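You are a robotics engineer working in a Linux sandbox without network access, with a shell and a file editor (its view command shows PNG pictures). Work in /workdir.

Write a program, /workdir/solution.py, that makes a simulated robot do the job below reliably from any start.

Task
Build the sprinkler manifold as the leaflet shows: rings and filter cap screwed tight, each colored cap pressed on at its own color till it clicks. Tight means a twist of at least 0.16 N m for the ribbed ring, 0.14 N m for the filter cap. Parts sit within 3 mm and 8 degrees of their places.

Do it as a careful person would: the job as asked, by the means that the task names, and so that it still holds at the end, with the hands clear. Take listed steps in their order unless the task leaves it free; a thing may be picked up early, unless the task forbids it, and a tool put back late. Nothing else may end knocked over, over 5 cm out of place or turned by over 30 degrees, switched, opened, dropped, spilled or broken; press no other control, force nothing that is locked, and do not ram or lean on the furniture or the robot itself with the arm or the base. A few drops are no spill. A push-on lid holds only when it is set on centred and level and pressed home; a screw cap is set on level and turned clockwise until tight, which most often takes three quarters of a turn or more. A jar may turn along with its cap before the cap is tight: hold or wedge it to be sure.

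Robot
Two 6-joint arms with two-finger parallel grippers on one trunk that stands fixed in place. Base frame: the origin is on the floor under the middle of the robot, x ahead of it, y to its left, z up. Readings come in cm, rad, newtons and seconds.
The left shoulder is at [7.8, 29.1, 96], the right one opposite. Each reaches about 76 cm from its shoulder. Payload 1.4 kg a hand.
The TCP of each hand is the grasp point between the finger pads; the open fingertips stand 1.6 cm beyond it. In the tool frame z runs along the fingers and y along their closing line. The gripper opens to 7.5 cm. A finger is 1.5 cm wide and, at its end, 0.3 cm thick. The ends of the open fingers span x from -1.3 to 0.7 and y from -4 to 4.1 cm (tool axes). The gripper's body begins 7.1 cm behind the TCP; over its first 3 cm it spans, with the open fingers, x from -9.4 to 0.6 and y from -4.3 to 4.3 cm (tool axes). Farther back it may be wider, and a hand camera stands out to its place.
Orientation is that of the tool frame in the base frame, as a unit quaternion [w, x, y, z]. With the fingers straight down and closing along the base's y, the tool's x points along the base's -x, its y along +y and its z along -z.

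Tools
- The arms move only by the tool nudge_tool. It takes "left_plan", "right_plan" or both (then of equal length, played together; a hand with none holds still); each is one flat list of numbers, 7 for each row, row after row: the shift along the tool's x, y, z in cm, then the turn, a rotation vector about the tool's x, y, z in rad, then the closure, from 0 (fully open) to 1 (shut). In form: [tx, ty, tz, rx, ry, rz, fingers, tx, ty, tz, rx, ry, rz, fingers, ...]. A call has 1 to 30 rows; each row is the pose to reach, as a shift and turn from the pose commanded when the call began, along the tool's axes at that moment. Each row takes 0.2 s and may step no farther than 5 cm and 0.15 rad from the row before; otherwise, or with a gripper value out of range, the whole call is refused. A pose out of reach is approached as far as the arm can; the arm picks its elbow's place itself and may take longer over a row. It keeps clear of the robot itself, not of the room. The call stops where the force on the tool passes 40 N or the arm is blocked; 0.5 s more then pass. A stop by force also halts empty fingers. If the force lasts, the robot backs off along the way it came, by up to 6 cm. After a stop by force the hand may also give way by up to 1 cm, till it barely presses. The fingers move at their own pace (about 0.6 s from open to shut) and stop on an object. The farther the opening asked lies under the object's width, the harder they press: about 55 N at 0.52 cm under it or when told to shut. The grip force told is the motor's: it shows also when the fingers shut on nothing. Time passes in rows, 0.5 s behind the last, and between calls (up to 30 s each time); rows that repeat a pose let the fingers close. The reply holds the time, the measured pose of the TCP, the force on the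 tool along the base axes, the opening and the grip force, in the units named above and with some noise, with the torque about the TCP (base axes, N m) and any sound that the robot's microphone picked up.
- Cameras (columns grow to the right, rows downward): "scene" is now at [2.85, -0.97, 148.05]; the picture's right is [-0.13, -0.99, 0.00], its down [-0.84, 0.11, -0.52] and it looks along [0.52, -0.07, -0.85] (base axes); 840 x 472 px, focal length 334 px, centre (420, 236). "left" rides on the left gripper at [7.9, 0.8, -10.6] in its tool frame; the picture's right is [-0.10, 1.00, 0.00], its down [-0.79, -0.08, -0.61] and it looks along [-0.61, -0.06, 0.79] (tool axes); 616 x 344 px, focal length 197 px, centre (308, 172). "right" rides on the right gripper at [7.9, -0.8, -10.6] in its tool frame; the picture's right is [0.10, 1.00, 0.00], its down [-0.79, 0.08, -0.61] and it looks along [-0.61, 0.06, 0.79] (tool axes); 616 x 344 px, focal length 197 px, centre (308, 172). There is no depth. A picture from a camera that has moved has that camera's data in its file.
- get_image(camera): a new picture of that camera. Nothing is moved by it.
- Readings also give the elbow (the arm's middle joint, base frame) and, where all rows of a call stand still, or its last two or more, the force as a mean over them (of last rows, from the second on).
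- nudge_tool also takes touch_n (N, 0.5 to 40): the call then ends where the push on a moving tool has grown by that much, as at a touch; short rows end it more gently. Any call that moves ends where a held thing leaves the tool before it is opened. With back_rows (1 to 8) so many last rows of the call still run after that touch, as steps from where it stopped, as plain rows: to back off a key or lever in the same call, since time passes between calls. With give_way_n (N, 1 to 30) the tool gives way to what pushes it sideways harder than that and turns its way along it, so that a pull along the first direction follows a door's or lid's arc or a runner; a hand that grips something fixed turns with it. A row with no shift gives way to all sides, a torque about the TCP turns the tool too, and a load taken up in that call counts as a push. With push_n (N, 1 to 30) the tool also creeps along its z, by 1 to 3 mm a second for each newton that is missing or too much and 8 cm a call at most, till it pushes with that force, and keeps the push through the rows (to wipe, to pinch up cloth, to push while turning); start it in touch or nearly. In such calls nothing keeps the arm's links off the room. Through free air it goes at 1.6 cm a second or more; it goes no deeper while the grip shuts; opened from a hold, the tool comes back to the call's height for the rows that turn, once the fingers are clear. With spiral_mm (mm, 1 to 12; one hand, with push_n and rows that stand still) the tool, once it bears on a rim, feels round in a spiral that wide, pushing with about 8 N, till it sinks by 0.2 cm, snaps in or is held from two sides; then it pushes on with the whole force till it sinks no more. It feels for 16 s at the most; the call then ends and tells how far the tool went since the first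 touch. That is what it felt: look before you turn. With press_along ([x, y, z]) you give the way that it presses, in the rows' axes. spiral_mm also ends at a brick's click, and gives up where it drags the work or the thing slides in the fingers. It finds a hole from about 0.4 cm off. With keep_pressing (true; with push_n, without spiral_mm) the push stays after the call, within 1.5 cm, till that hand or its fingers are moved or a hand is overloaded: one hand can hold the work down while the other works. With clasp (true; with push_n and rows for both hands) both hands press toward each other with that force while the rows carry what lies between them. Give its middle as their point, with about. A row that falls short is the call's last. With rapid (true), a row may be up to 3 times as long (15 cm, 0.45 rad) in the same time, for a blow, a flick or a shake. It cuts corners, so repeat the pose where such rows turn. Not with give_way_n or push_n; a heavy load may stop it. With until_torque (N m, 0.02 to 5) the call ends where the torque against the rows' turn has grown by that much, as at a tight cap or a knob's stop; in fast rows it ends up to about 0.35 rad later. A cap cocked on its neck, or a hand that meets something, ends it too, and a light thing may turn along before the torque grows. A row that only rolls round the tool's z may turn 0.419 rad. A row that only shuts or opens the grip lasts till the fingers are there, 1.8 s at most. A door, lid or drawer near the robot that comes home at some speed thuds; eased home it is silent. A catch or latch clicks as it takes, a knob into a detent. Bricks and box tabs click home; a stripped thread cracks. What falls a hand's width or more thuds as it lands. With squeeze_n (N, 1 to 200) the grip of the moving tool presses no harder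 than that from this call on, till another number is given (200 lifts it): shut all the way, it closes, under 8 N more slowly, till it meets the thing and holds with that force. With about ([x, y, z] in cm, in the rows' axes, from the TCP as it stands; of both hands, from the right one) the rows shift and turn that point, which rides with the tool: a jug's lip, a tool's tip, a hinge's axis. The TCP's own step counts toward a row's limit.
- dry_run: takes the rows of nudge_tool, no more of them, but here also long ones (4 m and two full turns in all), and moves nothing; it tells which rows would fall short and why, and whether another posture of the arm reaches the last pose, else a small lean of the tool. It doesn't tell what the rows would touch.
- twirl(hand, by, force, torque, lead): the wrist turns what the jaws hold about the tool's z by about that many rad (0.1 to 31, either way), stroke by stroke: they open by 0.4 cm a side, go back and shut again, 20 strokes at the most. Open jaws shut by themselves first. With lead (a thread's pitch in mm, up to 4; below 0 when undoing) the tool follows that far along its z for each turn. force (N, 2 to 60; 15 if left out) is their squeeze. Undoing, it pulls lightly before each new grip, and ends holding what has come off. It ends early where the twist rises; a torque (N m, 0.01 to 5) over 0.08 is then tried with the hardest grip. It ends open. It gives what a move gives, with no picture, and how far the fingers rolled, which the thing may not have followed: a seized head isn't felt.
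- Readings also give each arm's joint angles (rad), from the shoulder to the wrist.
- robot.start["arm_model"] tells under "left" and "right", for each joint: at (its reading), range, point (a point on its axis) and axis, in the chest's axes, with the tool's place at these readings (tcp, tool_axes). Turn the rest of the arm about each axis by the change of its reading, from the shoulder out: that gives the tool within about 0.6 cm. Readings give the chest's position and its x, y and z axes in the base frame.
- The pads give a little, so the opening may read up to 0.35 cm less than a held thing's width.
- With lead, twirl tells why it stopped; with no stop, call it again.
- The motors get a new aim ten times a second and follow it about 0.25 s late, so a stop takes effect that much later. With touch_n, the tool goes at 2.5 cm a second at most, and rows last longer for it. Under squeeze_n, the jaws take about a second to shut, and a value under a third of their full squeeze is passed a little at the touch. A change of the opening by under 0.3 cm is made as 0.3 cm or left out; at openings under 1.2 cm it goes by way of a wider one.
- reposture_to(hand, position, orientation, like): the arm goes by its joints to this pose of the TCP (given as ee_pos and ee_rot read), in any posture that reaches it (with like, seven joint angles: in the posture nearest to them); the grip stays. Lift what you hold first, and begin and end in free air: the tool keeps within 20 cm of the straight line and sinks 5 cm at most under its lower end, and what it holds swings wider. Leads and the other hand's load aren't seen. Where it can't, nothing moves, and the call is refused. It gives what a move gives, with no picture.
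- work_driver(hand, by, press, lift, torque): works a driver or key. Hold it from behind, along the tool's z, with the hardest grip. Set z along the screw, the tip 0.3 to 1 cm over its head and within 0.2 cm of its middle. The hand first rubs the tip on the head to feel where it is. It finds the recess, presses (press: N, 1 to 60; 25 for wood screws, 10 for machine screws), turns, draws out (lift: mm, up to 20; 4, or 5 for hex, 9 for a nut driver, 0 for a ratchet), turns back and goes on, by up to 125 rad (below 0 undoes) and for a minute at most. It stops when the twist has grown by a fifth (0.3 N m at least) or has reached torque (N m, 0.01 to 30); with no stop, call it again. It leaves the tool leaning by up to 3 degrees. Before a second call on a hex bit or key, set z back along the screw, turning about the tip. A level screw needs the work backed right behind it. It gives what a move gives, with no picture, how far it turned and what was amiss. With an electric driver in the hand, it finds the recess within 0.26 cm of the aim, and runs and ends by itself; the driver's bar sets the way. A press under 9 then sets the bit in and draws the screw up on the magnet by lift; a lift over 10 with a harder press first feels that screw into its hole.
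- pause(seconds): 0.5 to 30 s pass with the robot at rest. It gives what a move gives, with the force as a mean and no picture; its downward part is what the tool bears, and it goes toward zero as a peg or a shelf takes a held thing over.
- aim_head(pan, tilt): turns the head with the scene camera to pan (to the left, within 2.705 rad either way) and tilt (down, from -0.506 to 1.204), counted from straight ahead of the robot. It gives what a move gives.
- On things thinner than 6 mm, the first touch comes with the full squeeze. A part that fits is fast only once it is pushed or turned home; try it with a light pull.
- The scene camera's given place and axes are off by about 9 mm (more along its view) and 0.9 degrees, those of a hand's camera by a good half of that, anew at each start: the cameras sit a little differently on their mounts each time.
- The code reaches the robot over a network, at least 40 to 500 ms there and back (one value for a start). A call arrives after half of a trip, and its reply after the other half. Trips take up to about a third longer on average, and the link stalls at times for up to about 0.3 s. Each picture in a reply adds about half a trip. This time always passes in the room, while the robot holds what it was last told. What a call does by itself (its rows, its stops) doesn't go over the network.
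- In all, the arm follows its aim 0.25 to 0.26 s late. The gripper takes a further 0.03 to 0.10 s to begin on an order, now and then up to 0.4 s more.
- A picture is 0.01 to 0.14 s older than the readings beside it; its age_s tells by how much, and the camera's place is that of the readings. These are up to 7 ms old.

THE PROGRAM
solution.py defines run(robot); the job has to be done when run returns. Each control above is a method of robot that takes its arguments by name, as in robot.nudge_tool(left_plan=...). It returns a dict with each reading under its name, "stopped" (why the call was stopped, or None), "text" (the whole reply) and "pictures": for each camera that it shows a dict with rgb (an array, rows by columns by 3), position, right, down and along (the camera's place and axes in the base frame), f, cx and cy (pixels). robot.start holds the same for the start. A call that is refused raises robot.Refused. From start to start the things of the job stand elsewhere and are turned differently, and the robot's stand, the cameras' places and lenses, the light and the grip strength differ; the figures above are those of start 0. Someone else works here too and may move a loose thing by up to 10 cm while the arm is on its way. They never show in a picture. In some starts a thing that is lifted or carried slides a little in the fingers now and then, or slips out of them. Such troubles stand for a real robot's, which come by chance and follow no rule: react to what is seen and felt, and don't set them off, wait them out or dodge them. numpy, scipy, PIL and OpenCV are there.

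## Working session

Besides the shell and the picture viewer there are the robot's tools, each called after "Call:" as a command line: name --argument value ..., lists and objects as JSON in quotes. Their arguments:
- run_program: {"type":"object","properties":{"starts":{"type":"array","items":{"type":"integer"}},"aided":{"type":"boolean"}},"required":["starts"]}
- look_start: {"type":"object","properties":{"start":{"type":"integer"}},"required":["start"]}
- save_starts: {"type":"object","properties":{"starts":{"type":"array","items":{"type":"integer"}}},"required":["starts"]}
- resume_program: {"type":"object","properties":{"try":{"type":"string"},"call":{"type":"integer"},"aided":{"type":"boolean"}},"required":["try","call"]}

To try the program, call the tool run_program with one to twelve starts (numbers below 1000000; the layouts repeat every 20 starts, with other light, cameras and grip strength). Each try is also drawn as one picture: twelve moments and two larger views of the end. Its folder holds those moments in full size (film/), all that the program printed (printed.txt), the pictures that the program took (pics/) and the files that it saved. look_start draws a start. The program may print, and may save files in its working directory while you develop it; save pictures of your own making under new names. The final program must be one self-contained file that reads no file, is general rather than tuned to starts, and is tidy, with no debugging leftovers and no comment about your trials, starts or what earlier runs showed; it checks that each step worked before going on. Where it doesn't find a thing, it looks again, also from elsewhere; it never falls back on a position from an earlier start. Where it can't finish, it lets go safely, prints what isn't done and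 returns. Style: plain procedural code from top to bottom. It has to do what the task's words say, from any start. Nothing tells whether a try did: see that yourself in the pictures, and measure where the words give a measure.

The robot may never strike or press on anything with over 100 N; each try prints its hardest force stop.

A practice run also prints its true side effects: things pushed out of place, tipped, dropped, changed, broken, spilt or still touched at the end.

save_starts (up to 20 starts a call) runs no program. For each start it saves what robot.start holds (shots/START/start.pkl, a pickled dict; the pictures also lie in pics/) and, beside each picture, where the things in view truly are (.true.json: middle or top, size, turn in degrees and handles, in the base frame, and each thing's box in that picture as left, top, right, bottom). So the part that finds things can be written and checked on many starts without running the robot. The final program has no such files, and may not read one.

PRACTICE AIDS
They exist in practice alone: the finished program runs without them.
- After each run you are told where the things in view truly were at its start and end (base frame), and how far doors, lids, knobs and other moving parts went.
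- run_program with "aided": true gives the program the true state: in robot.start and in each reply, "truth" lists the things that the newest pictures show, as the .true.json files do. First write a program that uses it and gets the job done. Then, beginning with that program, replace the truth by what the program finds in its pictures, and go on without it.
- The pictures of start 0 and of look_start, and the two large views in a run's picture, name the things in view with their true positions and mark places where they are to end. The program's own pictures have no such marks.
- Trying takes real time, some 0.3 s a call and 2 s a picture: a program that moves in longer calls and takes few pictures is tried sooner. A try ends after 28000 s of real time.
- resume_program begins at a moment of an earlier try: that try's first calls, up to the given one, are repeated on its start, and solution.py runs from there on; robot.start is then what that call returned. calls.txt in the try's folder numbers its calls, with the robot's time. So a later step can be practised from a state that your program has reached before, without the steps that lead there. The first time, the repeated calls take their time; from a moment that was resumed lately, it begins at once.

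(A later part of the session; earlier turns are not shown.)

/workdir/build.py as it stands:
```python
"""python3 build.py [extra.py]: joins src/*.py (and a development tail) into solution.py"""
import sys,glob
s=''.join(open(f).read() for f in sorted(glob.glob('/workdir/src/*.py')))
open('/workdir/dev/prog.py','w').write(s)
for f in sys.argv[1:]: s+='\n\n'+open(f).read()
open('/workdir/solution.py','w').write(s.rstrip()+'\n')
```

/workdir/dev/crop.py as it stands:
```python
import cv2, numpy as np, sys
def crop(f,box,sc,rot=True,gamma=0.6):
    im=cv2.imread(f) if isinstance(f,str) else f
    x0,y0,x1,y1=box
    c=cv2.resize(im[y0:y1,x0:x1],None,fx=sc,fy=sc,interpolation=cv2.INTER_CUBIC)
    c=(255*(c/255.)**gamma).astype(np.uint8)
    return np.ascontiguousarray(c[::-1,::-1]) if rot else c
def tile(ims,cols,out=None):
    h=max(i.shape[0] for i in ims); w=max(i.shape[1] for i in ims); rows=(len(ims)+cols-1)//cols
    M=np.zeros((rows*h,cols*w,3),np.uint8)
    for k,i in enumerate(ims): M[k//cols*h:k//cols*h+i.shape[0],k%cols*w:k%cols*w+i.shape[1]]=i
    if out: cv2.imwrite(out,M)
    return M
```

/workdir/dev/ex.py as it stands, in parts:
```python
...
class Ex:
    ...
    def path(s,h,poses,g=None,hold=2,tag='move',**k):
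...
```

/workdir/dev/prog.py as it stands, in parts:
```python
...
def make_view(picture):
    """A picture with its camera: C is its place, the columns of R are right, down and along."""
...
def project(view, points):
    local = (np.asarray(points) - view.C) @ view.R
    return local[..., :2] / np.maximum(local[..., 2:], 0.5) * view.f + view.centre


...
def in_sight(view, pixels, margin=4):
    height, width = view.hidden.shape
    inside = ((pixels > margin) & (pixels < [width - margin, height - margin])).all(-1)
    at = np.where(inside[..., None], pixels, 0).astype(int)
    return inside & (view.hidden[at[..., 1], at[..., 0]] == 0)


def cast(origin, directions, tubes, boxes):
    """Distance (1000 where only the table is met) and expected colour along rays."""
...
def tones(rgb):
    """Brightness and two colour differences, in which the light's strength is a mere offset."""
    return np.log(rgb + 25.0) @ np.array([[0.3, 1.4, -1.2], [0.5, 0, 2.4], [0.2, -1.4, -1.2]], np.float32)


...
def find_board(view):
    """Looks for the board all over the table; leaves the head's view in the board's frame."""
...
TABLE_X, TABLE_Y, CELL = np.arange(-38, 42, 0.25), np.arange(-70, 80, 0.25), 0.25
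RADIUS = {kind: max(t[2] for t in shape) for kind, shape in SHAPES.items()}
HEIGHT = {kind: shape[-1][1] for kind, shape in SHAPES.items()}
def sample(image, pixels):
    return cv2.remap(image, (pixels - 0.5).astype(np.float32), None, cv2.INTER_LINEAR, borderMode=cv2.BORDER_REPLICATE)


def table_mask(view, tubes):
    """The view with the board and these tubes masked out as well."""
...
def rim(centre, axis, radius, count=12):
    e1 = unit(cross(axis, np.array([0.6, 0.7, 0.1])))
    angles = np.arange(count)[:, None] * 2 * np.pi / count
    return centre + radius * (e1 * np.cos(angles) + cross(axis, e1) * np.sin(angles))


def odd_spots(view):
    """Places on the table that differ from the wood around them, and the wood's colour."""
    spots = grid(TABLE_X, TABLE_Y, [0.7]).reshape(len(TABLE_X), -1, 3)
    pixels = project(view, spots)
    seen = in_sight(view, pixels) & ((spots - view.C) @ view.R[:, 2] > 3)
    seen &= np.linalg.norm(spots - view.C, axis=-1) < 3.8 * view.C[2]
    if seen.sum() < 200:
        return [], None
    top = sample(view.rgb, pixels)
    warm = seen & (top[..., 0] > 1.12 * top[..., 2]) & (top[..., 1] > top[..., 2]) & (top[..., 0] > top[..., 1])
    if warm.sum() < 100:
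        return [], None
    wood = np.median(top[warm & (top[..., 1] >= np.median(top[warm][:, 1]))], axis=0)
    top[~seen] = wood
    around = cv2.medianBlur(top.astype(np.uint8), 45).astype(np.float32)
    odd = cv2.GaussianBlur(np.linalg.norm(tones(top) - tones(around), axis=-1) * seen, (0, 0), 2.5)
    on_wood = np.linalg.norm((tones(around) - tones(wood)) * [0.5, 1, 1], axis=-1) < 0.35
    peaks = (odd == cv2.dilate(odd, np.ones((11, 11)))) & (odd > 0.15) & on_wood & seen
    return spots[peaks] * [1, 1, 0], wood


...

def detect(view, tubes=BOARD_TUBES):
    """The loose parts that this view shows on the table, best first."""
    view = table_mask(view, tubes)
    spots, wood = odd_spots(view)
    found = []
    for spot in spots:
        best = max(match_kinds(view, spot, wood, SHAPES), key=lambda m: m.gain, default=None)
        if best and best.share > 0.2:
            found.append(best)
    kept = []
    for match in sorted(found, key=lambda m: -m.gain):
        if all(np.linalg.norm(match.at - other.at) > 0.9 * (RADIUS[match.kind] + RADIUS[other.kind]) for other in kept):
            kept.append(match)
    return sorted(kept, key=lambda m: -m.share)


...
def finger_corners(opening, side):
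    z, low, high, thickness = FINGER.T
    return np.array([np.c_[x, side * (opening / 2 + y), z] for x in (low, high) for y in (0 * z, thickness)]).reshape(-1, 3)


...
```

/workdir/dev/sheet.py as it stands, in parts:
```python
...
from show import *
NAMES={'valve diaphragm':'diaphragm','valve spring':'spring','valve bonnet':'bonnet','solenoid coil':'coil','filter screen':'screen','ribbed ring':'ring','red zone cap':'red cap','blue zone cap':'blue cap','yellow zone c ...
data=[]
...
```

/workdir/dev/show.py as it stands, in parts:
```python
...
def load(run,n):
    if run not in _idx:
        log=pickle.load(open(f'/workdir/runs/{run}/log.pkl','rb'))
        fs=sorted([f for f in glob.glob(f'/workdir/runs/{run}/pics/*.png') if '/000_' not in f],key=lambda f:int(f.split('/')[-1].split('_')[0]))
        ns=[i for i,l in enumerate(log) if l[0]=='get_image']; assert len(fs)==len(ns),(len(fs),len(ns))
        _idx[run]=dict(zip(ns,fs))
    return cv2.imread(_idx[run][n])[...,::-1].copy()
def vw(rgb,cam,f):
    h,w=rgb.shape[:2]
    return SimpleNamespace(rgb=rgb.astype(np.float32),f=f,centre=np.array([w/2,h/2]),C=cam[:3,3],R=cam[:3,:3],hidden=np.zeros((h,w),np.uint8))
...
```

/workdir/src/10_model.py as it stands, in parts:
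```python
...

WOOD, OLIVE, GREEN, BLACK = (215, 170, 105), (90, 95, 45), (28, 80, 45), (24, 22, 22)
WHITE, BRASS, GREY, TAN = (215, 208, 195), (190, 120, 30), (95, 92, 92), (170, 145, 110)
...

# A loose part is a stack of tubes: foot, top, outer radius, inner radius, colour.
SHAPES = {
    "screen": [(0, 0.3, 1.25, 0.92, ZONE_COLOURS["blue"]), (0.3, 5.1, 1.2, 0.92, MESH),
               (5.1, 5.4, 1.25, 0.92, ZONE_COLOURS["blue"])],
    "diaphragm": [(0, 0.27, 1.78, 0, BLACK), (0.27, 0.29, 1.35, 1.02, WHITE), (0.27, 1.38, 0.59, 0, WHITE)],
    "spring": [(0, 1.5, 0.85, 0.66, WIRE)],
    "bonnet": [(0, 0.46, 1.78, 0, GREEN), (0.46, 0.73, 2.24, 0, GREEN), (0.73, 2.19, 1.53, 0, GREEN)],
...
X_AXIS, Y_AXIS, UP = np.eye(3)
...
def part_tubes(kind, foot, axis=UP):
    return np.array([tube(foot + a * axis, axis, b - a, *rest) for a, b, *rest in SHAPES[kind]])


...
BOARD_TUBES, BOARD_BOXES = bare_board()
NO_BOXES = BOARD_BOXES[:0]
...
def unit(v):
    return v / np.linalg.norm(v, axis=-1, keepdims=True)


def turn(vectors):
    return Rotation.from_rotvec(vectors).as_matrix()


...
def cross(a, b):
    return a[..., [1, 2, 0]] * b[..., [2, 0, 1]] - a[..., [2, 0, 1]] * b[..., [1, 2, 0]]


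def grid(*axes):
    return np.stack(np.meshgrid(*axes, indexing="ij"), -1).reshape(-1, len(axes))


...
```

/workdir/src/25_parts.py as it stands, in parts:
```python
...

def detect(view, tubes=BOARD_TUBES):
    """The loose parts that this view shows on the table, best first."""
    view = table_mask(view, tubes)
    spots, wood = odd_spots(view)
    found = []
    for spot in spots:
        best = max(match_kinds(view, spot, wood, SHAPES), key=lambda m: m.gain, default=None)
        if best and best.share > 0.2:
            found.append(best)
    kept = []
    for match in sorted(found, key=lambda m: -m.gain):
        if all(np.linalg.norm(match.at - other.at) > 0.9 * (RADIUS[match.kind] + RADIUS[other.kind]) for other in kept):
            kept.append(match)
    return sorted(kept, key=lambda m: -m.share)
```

View /workdir/pics/m1.png

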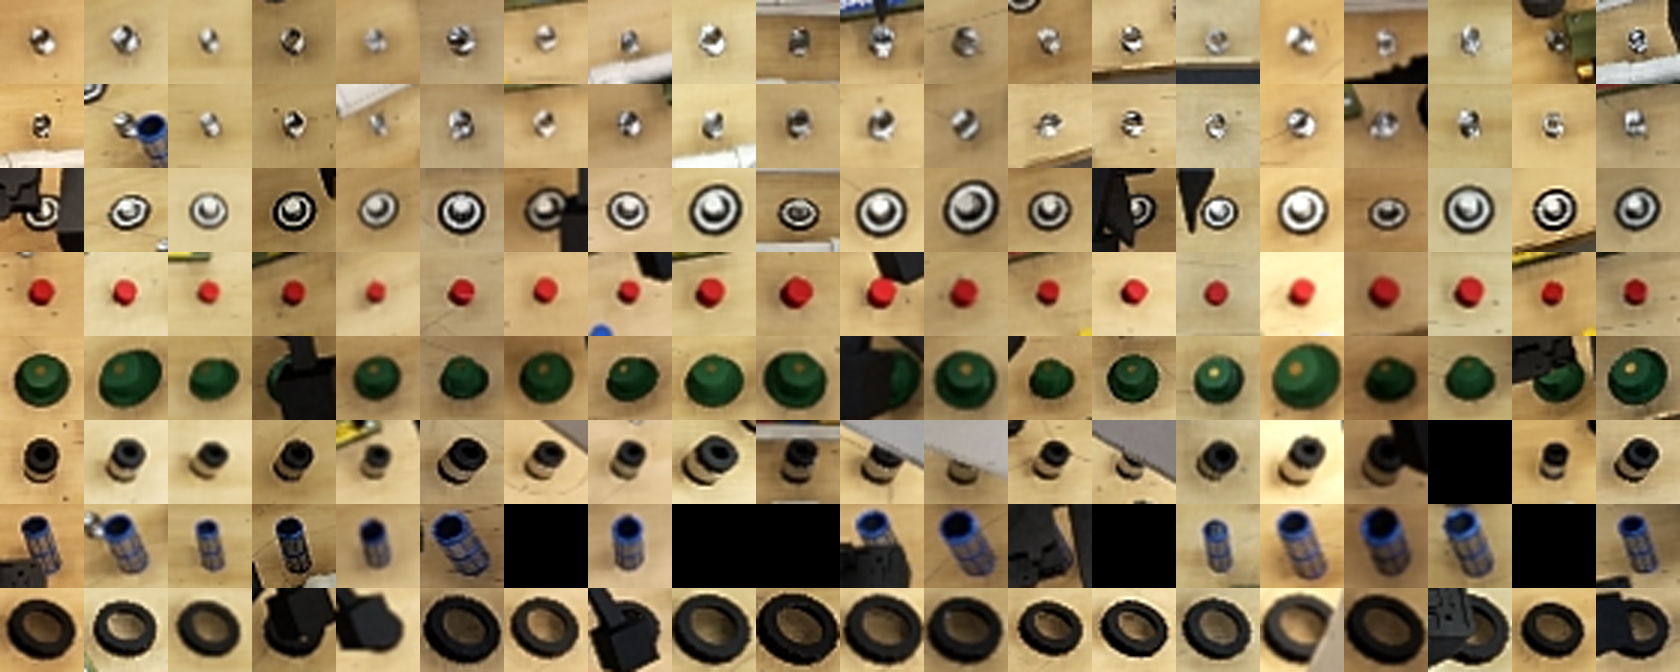

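```bash
cd /workdir; cat > dev/labelled.py <<'E'
import sys; sys.path.insert(0,'/workdir/dev')
from show import *
def mask_hand(v,mount,op):
    w=SimpleNamespace(**{**vars(v),'C':mount[:3,3],'R':mount[:3,:3]}); h=np.zeros_like(v.hidden)
    for c in (finger_corners(op,-1),finger_corners(op,1),grid([-9.4,.9],[-5,5],[-6.3,-9])): cv2.fillConvexPoly(h,cv2.convexHull(project(w,c).astype(np.int32)),1)
    v.hidden=cv2.dilate(h,np.ones((7,7)))
H=pickle.load(open('/workdir/dev/heads.pkl','rb'))
for d in H: d['view'].rgb=d['view'].rgb.astype(np.float32)
mounts={(s,n):M for s,n,M in pickle.load(open('/workdir/dev/fing.pkl','rb'))[1]}
def hands(step=1):
    for s in (1,2,3,4):
        job,out=pickle.load(open(f'/workdir/runs/007_start{s}/survey.pkl','rb'))
        for o in [o for o in out if o['fit'].share>.5 and not o['small']][::step]:
            v=vw(load(f'007_start{s}',o['n']),o['seen']@job.arms[o['name']].mount,o['f']); mask_hand(v,mounts[s,o['name']],o['opening'])
            yield dict(s=s,n=o['n'],view=v,parts=H[s]['parts'])
def parked():
    for s in (1,2,3,4):
        log=pickle.load(open(f'/workdir/runs/007_start{s}/log.pkl','rb')); n=[i for i,l in enumerate(log) if l[0]=='get_image'][0]
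        v=make_view(dict(log[n][2]['pictures']['scene'],rgb=load(f'007_start{s}',n))); find_board(v); yield dict(s=s,n=n,view=v,parts=H[s]['parts'])
E
cat > dev/colfit.py <<'E'
from labelled import *
extra={}
def extras(d):
    if d['s'] not in extra: return []
    return extra[d['s']]
for d in parked():
    D=detect(d['view']); ex=[]
    for k in ('filter cap','blue cap','yellow cap'):
        c=[m for m in D if (m.kind==k or (k=='blue cap' and m.kind=='spring' and m.share>.5 and m.at[0]<0)) and abs(m.at[1])<40 and m.at[0]<16]
        if c: ex.append((k,c[0].at,True))
    extra[d['s']]=ex; print(d['s'],[(k,p) for k,p,b in ex])
for title,data in (('head',list(parked())+H),('hand',hands())):
    A={k:[] for k in SHAPES}
    for d in data:
        v=table_mask(d['view'],BOARD_TUBES)
        for kind,spot,b in d['parts']+extras(d):
            if ((spot-v.C)@v.R[:,2])<5: continue
            sight=unit(spot+1.2*UP-v.C); across=unit(cross(sight,UP)); st=np.arange(-27,28)*.18
            win=spot+HEIGHT[kind]/2*UP+st[:,None,None]*cross(across,sight)+st[:,None]*across; px=project(v,win); sh=in_sight(v,px,1)
            if sh[12:-12,12:-12].mean()<1: continue
            rgb=sample(v.rgb,px); wood=np.median(rgb[sh],0); rgb=cv2.GaussianBlur((rgb*(WOOD/wood)).astype(np.float32),(0,0),1.5)
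            T=part_tubes(kind,spot); B=[]
            dirs=unit(win.reshape(-1,3)-v.C); hit=cast(v.C,dirs,T,NO_BOXES)[0]<1e3
            for i in range(len(T)):
                T[:,9:]=0; T[i,9:]=1; B.append(cv2.GaussianBlur((cast(v.C,dirs,T,NO_BOXES)[1][:,0]*hit).reshape(55,55),(0,0),1.7))
            cov=cv2.GaussianBlur(hit.reshape(55,55)*1.,(0,0),1.7); m=cov>.05; B=np.stack(B,-1)[m]; best=None
            for di in range(-3,4):
                for dj in range(-3,4):
                    y=(np.roll(rgb,(di,dj),(0,1))-(1-cov[...,None])*WOOD)[m]; c=np.linalg.lstsq(B,y,rcond=None)[0]; e=((B@c-y)**2).mean()+(np.roll(rgb,(di,dj),(0,1))[~m&sh]-WOOD).__pow__(2).sum()/m.sum()/3
                    if best is None or e<best[0]: best=(e,c)
            A[kind].append(best[1])
    for k,a in A.items():
        if a: print(title,k,len(a),np.median(a,0).round().astype(int).tolist(),'iqr',np.subtract(*np.percentile(a,[75,25],axis=0)).mean(1).round())
E
cd dev; python3 colfit.py
```

```text
1 [('filter cap', array([-37.01, -11.25,   0.  ])), ('blue cap', array([-18.82, -10.92,   0.  ]))]
2 [('filter cap', array([ 1.06, 32.84,  0.  ])), ('blue cap', array([-19.5, -12. ,   0. ])), ('yellow cap', array([-17.5 ,  -3.75,   0.  ]))]
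3 [('filter cap', array([ 2.45, 22.86,  0.  ])), ('blue cap', array([-13.25, -16.25,   0.  ])), ('yellow cap', array([-19. ,  -9.5,   0. ]))]
4 [('filter cap', array([10.71, 35.73,  0.  ])), ('blue cap', array([-18.5 , -21.25,   0.  ])), ('yellow cap', array([-16.06,  -5.68,   0.  ]))]
head screen 23 [[140, 112, 58], [133, 110, 107], [68, 73, 136]] iqr [266.  29.  45.]
head diaphragm 68 [[57, 41, 31], [261, 244, 199], [238, 215, 187]] iqr [46. 50. 36.]
head spring 49 [[192, 166, 136]] iqr [48.]
head bonnet 72 [[0, 0, 0], [27, 37, 13], [41, 70, 33]] iqr [ 0. 20. 13.]
head filter cap 8 [[117, 110, 96]] iqr [45.]
head ring 43 [[99, 67, 39], [0, 0, 3]] iqr [53. 13.]
head coil 63 [[65, 22, -4], [200, 146, 86], [42, 32, 20]] iqr [65. 26. 22.]
head red cap 16 [[173, 38, 26]] iqr [12.]
head blue cap 8 [[58, 80, 115]] iqr [10.]
head yellow cap 6 [[221, 170, 40]] iqr [5.]
hand screen 29 [[42, 19, 44], [136, 116, 109], [49, 80, 154]] iqr [65. 11. 33.]
hand diaphragm 102 [[52, 42, 28], [276, 265, 233], [250, 231, 206]] iqr [56. 72. 26.]
hand spring 72 [[188, 156, 129]] iqr [36.]
hand bonnet 101 [[76, 24, 7], [20, 31, 7], [35, 65, 31]] iqr [94. 13. 11.]
hand filter cap 34 [[110, 103, 93]] iqr [16.]
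hand ring 56 [[43, 25, 8], [17, 15, 13]] iqr [38. 27.]
hand coil 108 [[13, -3, -9], [200, 146, 84], [50, 40, 28]] iqr [51. 19. 17.]
hand red cap 25 [[145, 32, 20]] iqr [14.]
hand blue cap 22 [[52, 64, 77]] iqr [15.]
hand yellow cap 28 [[165, 117, 27]] iqr [14.]
```

```bash
cd /workdir; python3 - <<'E'
s=open('src/10_model.py').read()
i=s.index("WOOD, OLIVE"); j=s.index("# A loose part is")
s=s[:i]+'''WOOD, OLIVE, GREEN, BLACK = (215, 170, 105), (90, 95, 45), (32, 70, 35), (32, 26, 20)
WHITE, BRASS, GREY, TAN = (235, 220, 198), (190, 120, 30), (112, 105, 94), (200, 146, 86)
STEEL, SHINE, WIRE, MESH = (150, 135, 110), (225, 220, 210), (190, 162, 138), (135, 113, 108)
ZONE_COLOURS = {"red": (170, 35, 25), "blue": (50, 75, 125), "yellow": (210, 162, 35)}

'''+s[j:]
open('src/10_model.py','w').write(s)
s=open('src/25_parts.py').read()
i=s.index("def odd_spots"); j=s.index("def detect(")
s=s[:i]+'''def wood_like(rgb, wood):
    return np.linalg.norm((tones(rgb) - tones(wood)) * [0.35, 1, 1], axis=-1) < 0.24


def contrast(rgb, blur):
    """How a picture, scaled to the usual colour of the wood, differs from the wood."""
    return (tones(cv2.GaussianBlur(rgb.astype(np.float32), (0, 0), blur) + OFFSET) - tones(np.float32(WOOD) + OFFSET)) * np.float32([LUM, 1, 1])


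OFFSET, LUM, BLUR = 30, 0.7, 1.0


def survey_table(view):
    """The table from above: which cells are seen, which of them differ from the wood, and its colour."""
    spots = grid(TABLE_X, TABLE_Y, [0.7]).reshape(len(TABLE_X), -1, 3)
    pixels = project(view, spots)
    seen = in_sight(view, pixels) & ((spots - view.C) @ view.R[:, 2] > 3)
    seen &= np.linalg.norm(spots - view.C, axis=-1) < 3.8 * view.C[2]
    top = sample(view.rgb, pixels)
    warm = seen & (top[..., 0] > 1.25 * top[..., 2]) & (top[..., 1] > 1.15 * top[..., 2]) & (top[..., 0] > top[..., 1])
    if warm.sum() < 100:
        return [], None
    wood = np.median(top[warm & (top[..., 1] >= np.median(top[warm][:, 1]))], axis=0)
    top[~seen] = wood
    around = cv2.medianBlur(top.astype(np.uint8), 51).astype(np.float32)
    odd = np.linalg.norm(contrast(top * WOOD / (around + 1), 1.5), axis=-1) * seen
    odd = cv2.GaussianBlur(odd, (0, 0), 2)
    peaks = (odd == cv2.dilate(odd, np.ones((11, 11)))) & (odd > 0.08) & wood_like(around, wood) & seen
    return spots[peaks] * [1, 1, 0], wood


def match_kinds(view, spot, wood, kinds):
    """For each kind: where near the spot it fits the picture best, what that explains, and how well."""
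    sight = unit(spot + 1.2 * UP - view.C)
    across = unit(cross(sight, UP))
    steps = np.arange(-27, 28) * 0.22
    window = spot + 1.2 * UP + steps[:, None, None] * cross(across, sight) + steps[:, None] * across
    pixels = project(view, window)
    shown = in_sight(view, pixels, 1)
    rgb = sample(view.rgb, pixels)
    woody = shown & wood_like(rgb, wood)
    if woody.sum() < max(0.4 * shown.sum(), 300):
        return []
    local = np.median(rgb[woody], axis=0)
    seen = contrast(np.where(shown[..., None], rgb, local) * WOOD / local, BLUR) * shown[..., None]
    blur = np.hypot(BLUR, 0.6 / np.linalg.norm(pixels[27, 28] - pixels[27, 27]))

    def summed(image, kernel):
        return cv2.filter2D(image.astype(np.float32), -1, kernel.astype(np.float32), borderType=cv2.BORDER_CONSTANT)

    found = []
    for kind in kinds:
        expected = cast(view.C, unit(window.reshape(-1, 3) - view.C), part_tubes(kind, spot), NO_BOXES)
        covered = (expected[0] < 1e3).reshape(shown.shape).astype(np.uint8)
        expected = contrast(expected[1].reshape(rgb.shape), blur)
        energy = (expected ** 2).sum(-1)
        in_view = summed(shown, energy) + 1e-6
        agreement = sum(summed(seen[..., c], expected[..., c]) for c in range(3))
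        strength = np.clip(agreement / in_view, 0.7, 1.4)
        gain = np.where(in_view > 0.45 * energy.sum(), 2 * strength * agreement - strength ** 2 * in_view, -1)
        i, j = np.add(np.unravel_index(gain[15:-15, 15:-15].argmax(), (25, 25)), 15)
        near = cv2.dilate(covered, np.ones((5, 5)))
        there = summed((seen ** 2).sum(-1), near)[i, j]
        border = cv2.dilate(near, np.ones((5, 5))) - near
        ray = window[i, j] - view.C
        found.append(SimpleNamespace(kind=kind, at=(view.C + ray * (1.2 - view.C[2]) / ray[2]) * [1, 1, 0],
                                     gain=gain[i, j], share=gain[i, j] / max(there, 1e-3), whole=in_view[i, j] / energy.sum(),
                                     alone=summed(woody, border)[i, j] / (summed(shown, border)[i, j] + 1), strength=agreement[i, j] / in_view[i, j]))
    return found


'''+s[j:].replace("odd_spots","survey_table")
open('src/25_parts.py','w').write(s)
E
python3 build.py; cat > dev/det2.py <<'E'
from labelled import *
import prog,time
EX={1:[('filter cap',(14.2,22.6)),('blue cap',(-18.8,-10.9)),('yellow cap',(-14.4,-10.8))],2:[('filter cap',(1.06,32.84)),('blue cap',(-19.5,-12)),('yellow cap',(-17.5,-3.75))],3:[('filter cap',(2.45,22.86)),('blue cap',(-13.25,-16.25)),('yellow cap',(-19,-9.5))],4:[('filter cap',(10.71,35.73)),('blue cap',(-18.5,-21.25)),('yellow cap',(-16.06,-5.68))]}
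if __name__=='__main__':
  P=list(parked()); HH=list(hands(3))
  for off,lum,bl in eval(sys.argv[1]):
    prog.OFFSET,prog.LUM,prog.BLUR=off,lum,bl; print('==',off,lum,bl)
    for title,data in (('head',P+H[5:15]),('hand',HH)):
        R={k:[] for k in SHAPES}
        for d in data:
            v=table_mask(d['view'],BOARD_TUBES); spots,wood=survey_table(v)
            for kind,spot,b in d['parts']+[(k,np.r_[p,0],1) for k,p in EX.get(d['s'],[])]:
                if not b and d in H: continue
                if ((spot-v.C)@v.R[:,2])<5 or not in_sight(v,project(v,rim(spot+UP,UP,RADIUS[kind]))).all() or np.linalg.norm(spot-v.C)>3.3*v.C[2]: continue
                M=match_kinds(v,spot,wood,SHAPES)
                if not M: continue
                me=[m for m in M if m.kind==kind][0]; ot=max([m for m in M if m.kind!=kind and np.linalg.norm(m.at-spot)<1.5]+[SimpleNamespace(gain=0,kind='')],key=lambda m:m.gain)
                R[kind].append((me.share,ot.gain/max(me.gain,1e-3),me.strength,np.linalg.norm(spots-spot,axis=1).min()<RADIUS[kind]+1.5,ot.kind))
        for k,r in R.items():
            a=np.array([x[:4] for x in r],float); bad=[x[4][:4] for x in r if x[1]>1]
            print(title,'%-10s'%k,len(r),'share',np.percentile(a[:,0],[10,50]),'rival',np.percentile(a[:,1],[50,90]),'str',np.percentile(a[:,2],[10,50,90]),'nocand',int((a[:,3]==0).sum()),bad)
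E
cd dev; time python3 det2.py "[(30,.7,1.0)]"
```

```text
== 30 0.7 1.0Traceback (most recent call last):
  File "/workdir/dev/det2.py", line 13, in <module>
    if not b and d in H: continue
                 ^^^^^^
ValueError: The truth value of an array with more than one element is ambiguous. Use a.any() or a.all()

real	0m3.698s
user	0m3.532s
sys	0m0.320s
```

```bash
cd /workdir/dev; sed -i "s/if not b and d in H: continue/if (not b or b is not True) and 'off' in d: continue/" det2.py; time python3 det2.py "[(30,.7,1.0),(100,.5,1.3)]"
```

```text
== 30 0.7 1.0
head screen     9 share [0.86 0.93] rival [0.71 0.79] str [0.96 1.07 1.27] nocand 3 []
head diaphragm  30 share [0.79 0.94] rival [0.54 0.62] str [0.72 0.84 1.1 ] nocand 1 ['coil']
head spring     41 share [0.52 0.78] rival [0.   0.45] str [0.79 1.04 1.46] nocand 2 []
head bonnet     34 share [0.86 0.91] rival [0.43 0.48] str [0.76 0.86 0.91] nocand 4 ['filt']
head filter cap 3 share [0.91 0.92] rival [0.67 0.7 ] str [0.92 0.95 1.11] nocand 0 []
head ring       26 share [0.78 0.91] rival [0.66 0.73] str [0.95 1.11 1.33] nocand 0 []
head coil       36 share [0.76 0.92] rival [0.05 0.59] str [0.8  0.92 1.1 ] nocand 3 []
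head red cap    14 share [0.96 0.97] rival [0. 0.] str [0.92 0.99 1.12] nocand 0 []
head blue cap   6 share [0.96 0.96] rival [0.64 0.73] str [0.79 0.93 1.09] nocand 0 []
head yellow cap 4 share [0.95 0.96] rival [0. 0.] str [0.89 0.94 1.03] nocand 0 []
hand screen     15 share [0.82 0.93] rival [0. 0.] str [0.98 1.1  1.14] nocand 1 []
hand diaphragm  45 share [0.65 0.93] rival [0.59 0.69] str [0.76 0.85 1.16] nocand 4 ['scre', 'scre']
hand spring     51 share [0.35 0.78] rival [0.3  0.75] str [0.71 0.99 1.28] nocand 3 ['filt', 'scre', 'scre']
hand bonnet     43 share [0.87 0.92] rival [0.43 0.54] str [0.81 0.89 0.97] nocand 2 []
hand filter cap 12 share [0.88 0.92] rival [0.62 0.75] str [0.83 0.98 1.17] nocand 0 []
hand ring       29 share [0.88 0.92] rival [0.69 0.74] str [0.97 1.04 1.14] nocand 0 []
hand coil       54 share [0.67 0.91] rival [0.   0.46] str [0.78 0.9  1.04] nocand 1 []
hand red cap    18 share [0.9  0.95] rival [0.   0.09] str [0.81 1.01 1.12] nocand 0 []
hand blue cap   14 share [0.88 0.91] rival [0.77 0.85] str [0.69 0.83 0.98] nocand 0 []
hand yellow cap 17 share [0.72 0.87] rival [0. 0.] str [0.71 0.9  1.08] nocand 0 []
== 100 0.5 1.3
head screen     9 share [0.91 0.96] rival [0.77 0.88] str [0.97 1.03 1.25] nocand 3 []
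head diaphragm  30 share [0.87 0.97] rival [0.71 0.76] str [0.73 0.85 1.09] nocand 1 []
head spring     41 share [0.51 0.9 ] rival [0.   0.57] str [0.83 1.14 1.68] nocand 2 []
head bonnet     34 share [0.9  0.93] rival [0.55 0.59] str [0.76 0.85 0.89] nocand 4 ['filt']
head filter cap 3 share [0.95 0.95] rival [0.73 0.74] str [0.91 0.95 1.1 ] nocand 0 []
head ring       26 share [0.81 0.92] rival [0.82 0.93] str [0.95 1.12 1.39] nocand 0 ['filt']
head coil       36 share [0.59 0.94] rival [0.09 0.72] str [0.79 0.91 1.09] nocand 3 []
head red cap    14 share [0.97 0.97] rival [0. 0.] str [0.93 1.01 1.13] nocand 0 []
head blue cap   6 share [0.97 0.97] rival [0.7  0.77] str [0.8  0.93 1.09] nocand 0 []
head yellow cap 4 share [0.96 0.97] rival [0. 0.] str [0.92 0.98 1.08] nocand 0 []
hand screen     15 share [0.87 0.95] rival [0. 0.] str [1.   1.07 1.13] nocand 1 []
hand diaphragm  45 share [0.72 0.96] rival [0.71 0.79] str [0.76 0.89 1.21] nocand 5 ['scre', 'scre']
hand spring     51 share [0.51 0.89] rival [0.38 0.79] str [0.75 1.04 1.47] nocand 2 ['filt', 'scre']
hand bonnet     43 share [0.9  0.94] rival [0.55 0.61] str [0.81 0.87 0.94] nocand 2 []
hand filter cap 12 share [0.93 0.95] rival [0.58 0.67] str [0.83 0.97 1.14] nocand 0 []
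hand ring       29 share [0.9  0.93] rival [0.8  0.86] str [0.96 1.04 1.13] nocand 0 []
hand coil       54 share [0.72 0.94] rival [0.   0.56] str [0.76 0.9  1.05] nocand 1 []
hand red cap    18 share [0.92 0.96] rival [0.   0.01] str [0.79 1.   1.13] nocand 0 []
hand blue cap   14 share [0.94 0.95] rival [0.82 0.89] str [0.68 0.82 0.98] nocand 0 []
hand yellow cap 17 share [0.7  0.88] rival [0. 0.] str [0.64 0.87 1.13] nocand 0 []
real	0m57.858s
user	0m57.204s
sys	0m0.808s
```

```bash
cd /workdir; python3 - <<'E'
s=open('src/25_parts.py').read()
j=s.index("def detect(")
s=s[:j]+'''def detect(view, tubes=BOARD_TUBES):
    """The loose parts that this view shows on the table; the plainest are masked out in turn."""
    view = table_mask(view, tubes)
    spots, wood = survey_table(view)
    found = []
    for least in (0.75, 0.45):
        matches = [max(match_kinds(view, spot, wood, SHAPES), key=lambda m: m.gain, default=None) for spot in spots]
        matches = [m for m in matches if m and m.share > least and m.alone > 0.5 and m.strength > 0.5]
        for match in sorted(matches, key=lambda m: -m.gain):
            if all(np.linalg.norm(match.at - other.at) > RADIUS[match.kind] + RADIUS[other.kind] - 0.4 for other in found):
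                found.append(match)
                view = table_mask(view, part_tubes(match.kind, match.at))
        spots = [spot for spot in spots if in_sight(view, project(view, spot + 0.7 * UP))]
    return sorted(found, key=lambda m: -m.share)


'''
s=s.replace("OFFSET, LUM, BLUR = 30, 0.7, 1.0\n\n\n","").replace("OFFSET","30").replace("LUM","0.7").replace("BLUR","1.0")
open('src/25_parts.py','w').write(s)
E
python3 build.py; cat > dev/det3.py <<'E'
from det2 import *
def ev(d):
    v=d['view']; t=time.time(); D=detect(v); t=time.time()-t; L=d['parts']+[(k,np.r_[p,0],1) for k,p in EX.get(d['s'],[])]; vm=table_mask(v,BOARD_TUBES)
    miss=[(k,p[:2].round().tolist()) for k,p,b in L if not any(m.kind==k and np.linalg.norm(m.at-p)<1.5 for m in D) and ((p-v.C)@v.R[:,2])>5 and in_sight(vm,project(v,rim(p+UP,UP,RADIUS[k]))).all() and np.linalg.norm(p-v.C)<3.3*v.C[2]]
    fp=[(m.kind,m.at[:2].round().tolist(),round(float(m.share),2),round(float(m.alone),2),round(float(m.strength),2)) for m in D if not any(m.kind==k and np.linalg.norm(m.at-p)<1.5 for k,p,b in L) and not(m.kind=='ring' and m.share>.7)]
    if miss or fp or t>1.5: print(d['s'],d['n'],len(D),round(t,1),'miss',miss,'fp',fp)
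for d in list(parked())+list(hands(2)): ev(d)
E
cd dev; time python3 det3.py
```

```text
1 3 16 4.2 miss [('bonnet', [-7.0, 42.0]), ('spring', [5.0, 26.0]), ('filter cap', [14.0, 23.0]), ('yellow cap', [-14.0, -11.0])] fp []
2 3 16 3.6 miss [('bonnet', [-10.0, 51.0]), ('spring', [-9.0, 30.0]), ('bonnet', [-1.0, 45.0]), ('bonnet', [-13.0, 39.0]), ('filter cap', [1.0, 33.0])] fp [('screen', [30.0, -70.0], 0.48, 0.55, 0.66)]
3 3 19 5.6 miss [('spring', [-20.0, -15.0])] fp []
4 3 15 3.1 miss [('diaphragm', [-5.0, 35.0]), ('spring', [15.0, 22.0]), ('diaphragm', [2.0, 38.0]), ('bonnet', [7.0, 46.0]), ('filter cap', [11.0, 36.0])] fp []
1 5 13 3.4 miss [('spring', [5.0, 26.0])] fp [('filter cap', [18.0, 23.0], 0.95, 0.99, 0.82)]
1 9 5 1.5 miss [] fp []
1 13 7 2.6 miss [('filter cap', [14.0, 23.0])] fp [('filter cap', [18.0, 23.0], 0.92, 0.72, 1.05), ('spring', [21.0, -2.0], 0.56, 0.82, 0.61)]
1 17 10 3.3 miss [('filter cap', [14.0, 23.0])] fp [('filter cap', [18.0, 23.0], 0.94, 0.69, 1.02)]
1 21 8 1.9 miss [('spring', [5.0, 26.0]), ('spring', [14.0, 10.0]), ('filter cap', [14.0, 23.0])] fp [('filter cap', [18.0, 23.0], 0.91, 0.65, 0.97), ('spring', [21.0, -31.0], 0.59, 0.88, 0.7)]
1 25 7 2.6 miss [('spring', [5.0, 26.0]), ('filter cap', [14.0, 23.0])] fp [('filter cap', [18.0, 23.0], 0.92, 0.99, 0.91)]
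1 29 7 2.4 miss [] fp [('filter cap', [17.0, 23.0], 0.85, 0.99, 0.73)]
1 37 14 4.5 miss [('spring', [5.0, 26.0]), ('filter cap', [14.0, 23.0])] fp [('filter cap', [18.0, 23.0], 0.92, 1.0, 0.89)]
1 45 13 4.2 miss [('spring', [5.0, 26.0])] fp []
1 53 13 2.8 miss [('diaphragm', [11.0, 28.0]), ('spring', [5.0, 26.0]), ('bonnet', [-4.0, 31.0]), ('screen', [0.0, 23.0]), ('filter cap', [14.0, 23.0])] fp [('filter cap', [18.0, 23.0], 0.87, 0.68, 0.94), ('coil', [5.0, -22.0], 0.81, 0.98, 1.23)]
1 57 10 1.7 miss [('diaphragm', [11.0, 28.0]), ('spring', [5.0, 26.0]), ('screen', [0.0, 23.0]), ('filter cap', [14.0, 23.0])] fp [('coil', [3.0, -20.0], 0.77, 0.85, 0.96)]
1 61 10 1.5 miss [('filter cap', [14.0, 23.0])] fp []
1 65 11 3.1 miss [('diaphragm', [11.0, 28.0]), ('spring', [5.0, 26.0]), ('screen', [0.0, 23.0]), ('filter cap', [14.0, 23.0])] fp [('spring', [29.0, -1.0], 0.55, 0.63, 0.69)]
1 69 5 2.2 miss [] fp []
1 73 10 2.1 miss [('diaphragm', [11.0, 28.0]), ('spring', [5.0, 26.0]), ('spring', [14.0, 10.0]), ('screen', [0.0, 23.0]), ('filter cap', [14.0, 23.0])] fp []
2 5 9 2.6 miss [('spring', [16.0, -15.0])] fp []
2 9 9 1.5 miss [('diaphragm', [12.0, 32.0]), ('diaphragm', [-0.0, 25.0]), ('spring', [16.0, -15.0])] fp [('screen', [9.0, 19.0], 0.87, 0.56, 0.77)]
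2 13 9 2.8 miss [('diaphragm', [-0.0, 25.0]), ('spring', [16.0, -15.0])] fp []
2 17 9 3.0 miss [('spring', [16.0, -15.0])] fp []
2 21 11 3.3 miss [('spring', [16.0, -15.0])] fp []
2 25 7 2.2 miss [('diaphragm', [12.0, 32.0]), ('spring', [16.0, -15.0])] fp [('spring', [21.0, 20.0], 0.6, 0.9, 0.67)]
2 29 7 3.2 miss [('spring', [16.0, -15.0])] fp []
2 37 10 3.1 miss [('diaphragm', [12.0, 32.0]), ('spring', [16.0, -15.0])] fp []
2 45 9 2.7 miss [('spring', [-8.0, 24.0]), ('diaphragm', [12.0, 32.0]), ('diaphragm', [-0.0, 25.0]), ('spring', [16.0, -15.0]), ('filter cap', [1.0, 33.0])] fp [('spring', [-16.0, 6.0], 0.74, 0.98, 0.65)]
2 52 8 2.0 miss [('spring', [16.0, -15.0])] fp []
2 56 8 1.5 miss [] fp [('coil', [1.0, -25.0], 0.81, 0.86, 0.78)]
2 60 8 2.2 miss [('diaphragm', [12.0, 32.0]), ('diaphragm', [-0.0, 25.0]), ('spring', [16.0, -15.0]), ('screen', [12.0, 24.0])] fp []
2 64 9 1.8 miss [('diaphragm', [12.0, 32.0]), ('screen', [12.0, 24.0])] fp [('filter cap', [25.0, -16.0], 0.55, 0.53, 0.58)]
2 72 10 2.0 miss [('spring', [-8.0, 24.0]), ('diaphragm', [12.0, 32.0]), ('diaphragm', [-0.0, 25.0]), ('spring', [16.0, -15.0]), ('screen', [12.0, 24.0]), ('filter cap', [1.0, 33.0])] fp [('spring', [-24.0, -4.0], 0.69, 0.72, 0.57)]
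3 5 13 3.7 miss [] fp [('coil', [4.0, -36.0], 0.71, 0.99, 0.65)]
3 9 11 3.7 miss [] fp [('screen', [48.0, -62.0], 0.56, 0.6, 0.65), ('screen', [47.0, 37.0], 0.49, 0.57, 0.67)]
3 13 14 2.9 miss [] fp []
3 17 9 2.2 miss [] fp [('filter cap', [-24.0, 13.0], 0.75, 0.52, 0.79)]
3 21 7 2.5 miss [] fp []
3 25 6 3.0 miss [] fp []
3 29 11 3.7 miss [] fp [('filter cap', [29.0, -26.0], 0.49, 0.5, 0.64), ('screen', [21.0, -22.0], 0.45, 0.6, 0.57)]
3 37 10 2.9 miss [] fp [('spring', [-14.0, -27.0], 0.74, 0.98, 1.07)]
3 45 10 2.5 miss [] fp [('filter cap', [49.0, -65.0], 0.57, 0.53, 0.63)]
3 53 18 5.5 miss [] fp [('coil', [13.0, 14.0], 0.77, 0.86, 0.86)]
3 57 10 2.8 miss [('spring', [-20.0, -15.0])] fp []
3 61 8 3.2 miss [('spring', [-20.0, -15.0]), ('yellow cap', [-19.0, -10.0])] fp []
3 65 11 3.2 miss [('spring', [-20.0, -15.0]), ('coil', [7.0, -30.0]), ('yellow cap', [-19.0, -10.0])] fp [('screen', [-21.0, -15.0], 0.46, 0.62, 0.51)]
3 69 8 2.0 miss [('spring', [-20.0, -15.0]), ('screen', [13.0, 14.0])] fp [('coil', [-4.0, -20.0], 0.86, 0.97, 0.88)]
3 73 7 1.3 miss [('spring', [-20.0, -15.0])] fp []
4 5 11 3.5 miss [('bonnet', [-12.0, 28.0]), ('diaphragm', [-5.0, 35.0]), ('diaphragm', [2.0, 38.0]), ('filter cap', [11.0, 36.0])] fp [('coil', [-11.0, -25.0], 0.72, 0.94, 0.87), ('coil', [-15.0, 9.0], 0.5, 0.99, 0.58)]
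4 9 7 2.3 miss [('spring', [15.0, 22.0])] fp []
4 13 10 3.5 miss [] fp [('coil', [6.0, -27.0], 0.7, 0.99, 0.84)]
4 17 12 4.2 miss [('spring', [15.0, 22.0])] fp [('diaphragm', [-16.0, 22.0], 0.74, 0.94, 0.74)]
4 21 11 2.5 miss [('diaphragm', [-5.0, 35.0]), ('spring', [15.0, 22.0]), ('diaphragm', [2.0, 38.0]), ('spring', [-8.0, -20.0]), ('bonnet', [7.0, 46.0]), ('filter cap', [11.0, 36.0])] fp [('coil', [-15.0, 10.0], 0.6, 0.94, 0.81)]
4 25 4 3.1 miss [('spring', [15.0, 22.0])] fp []
4 29 11 2.1 miss [('spring', [-5.0, 24.0]), ('bonnet', [-12.0, 28.0]), ('diaphragm', [-5.0, 35.0]), ('spring', [15.0, 22.0]), ('diaphragm', [2.0, 38.0]), ('bonnet', [7.0, 46.0]), ('filter cap', [11.0, 36.0])] fp []
4 37 5 3.0 miss [('spring', [15.0, 22.0])] fp [('spring', [0.0, -31.0], 0.55, 0.93, 0.8)]
4 45 12 2.0 miss [('spring', [-5.0, 24.0]), ('spring', [15.0, 22.0]), ('spring', [-8.0, -20.0]), ('filter cap', [11.0, 36.0])] fp []
4 53 9 2.0 miss [('spring', [-5.0, 24.0]), ('spring', [15.0, 22.0]), ('diaphragm', [2.0, 38.0]), ('spring', [-8.0, -20.0]), ('bonnet', [7.0, 46.0]), ('filter cap', [11.0, 36.0])] fp []
4 57 7 1.3 miss [('spring', [-8.0, -20.0])] fp [('coil', [-12.0, -20.0], 0.76, 0.79, 1.31)]
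4 61 8 1.3 miss [('coil', [-14.0, -15.0])] fp []
4 65 9 1.8 miss [('spring', [15.0, 22.0]), ('spring', [-8.0, -20.0]), ('filter cap', [11.0, 36.0])] fp []
4 69 10 1.7 miss [('spring', [-5.0, 24.0]), ('spring', [15.0, 22.0]), ('spring', [-8.0, -20.0]), ('filter cap', [11.0, 36.0])] fp []
4 73 8 2.0 miss [] fp [('spring', [-16.0, 18.0], 0.8, 0.97, 1.43)]
real	2m55.408s
user	2m54.825s
sys	0m0.675s
```

```bash
cd /workdir/dev; cat > det4.py <<'E'
from det2 import *
ims=[]
for d in [list(parked())[i] for i in (1,3)]+[h for h in hands() if (h['s'],h['n']) in((4,29),(2,13))]:
    v=table_mask(d['view'],BOARD_TUBES); spots,wood=survey_table(v); print(len(spots),wood)
    S=grid(TABLE_X,TABLE_Y,[0.7]).reshape(len(TABLE_X),-1,3); px=project(v,S); seen=in_sight(v,px)&((S-v.C)@v.R[:,2]>3)&(np.linalg.norm(S-v.C,axis=-1)<3.8*v.C[2]); top=sample(v.rgb,px); top[~seen]=wood
    around=cv2.medianBlur(top.astype(np.uint8),51).astype(np.float32); im=top.copy(); im[~wood_like(around,wood)]*=[.5,.5,1.]; im[~seen]=60
    im=cv2.resize(im.astype(np.uint8)[...,::-1],None,fx=1.4,fy=1.4)
    for p in spots: cv2.circle(im,(int((p[1]+70)*5.6),int((p[0]+38)*5.6)),3,(255,0,255),1)
    ims.append(im[::-1,::-1])
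tile(ims,2,'/workdir/pics/m1.png')
E
python3 det4.py
```

```text
75 [221.77 202.12 150.11]
57 [223.09 200.12 148.56]
45 [214.12 194.55 135.53]
52 [231.07 200.12 146.66]
```

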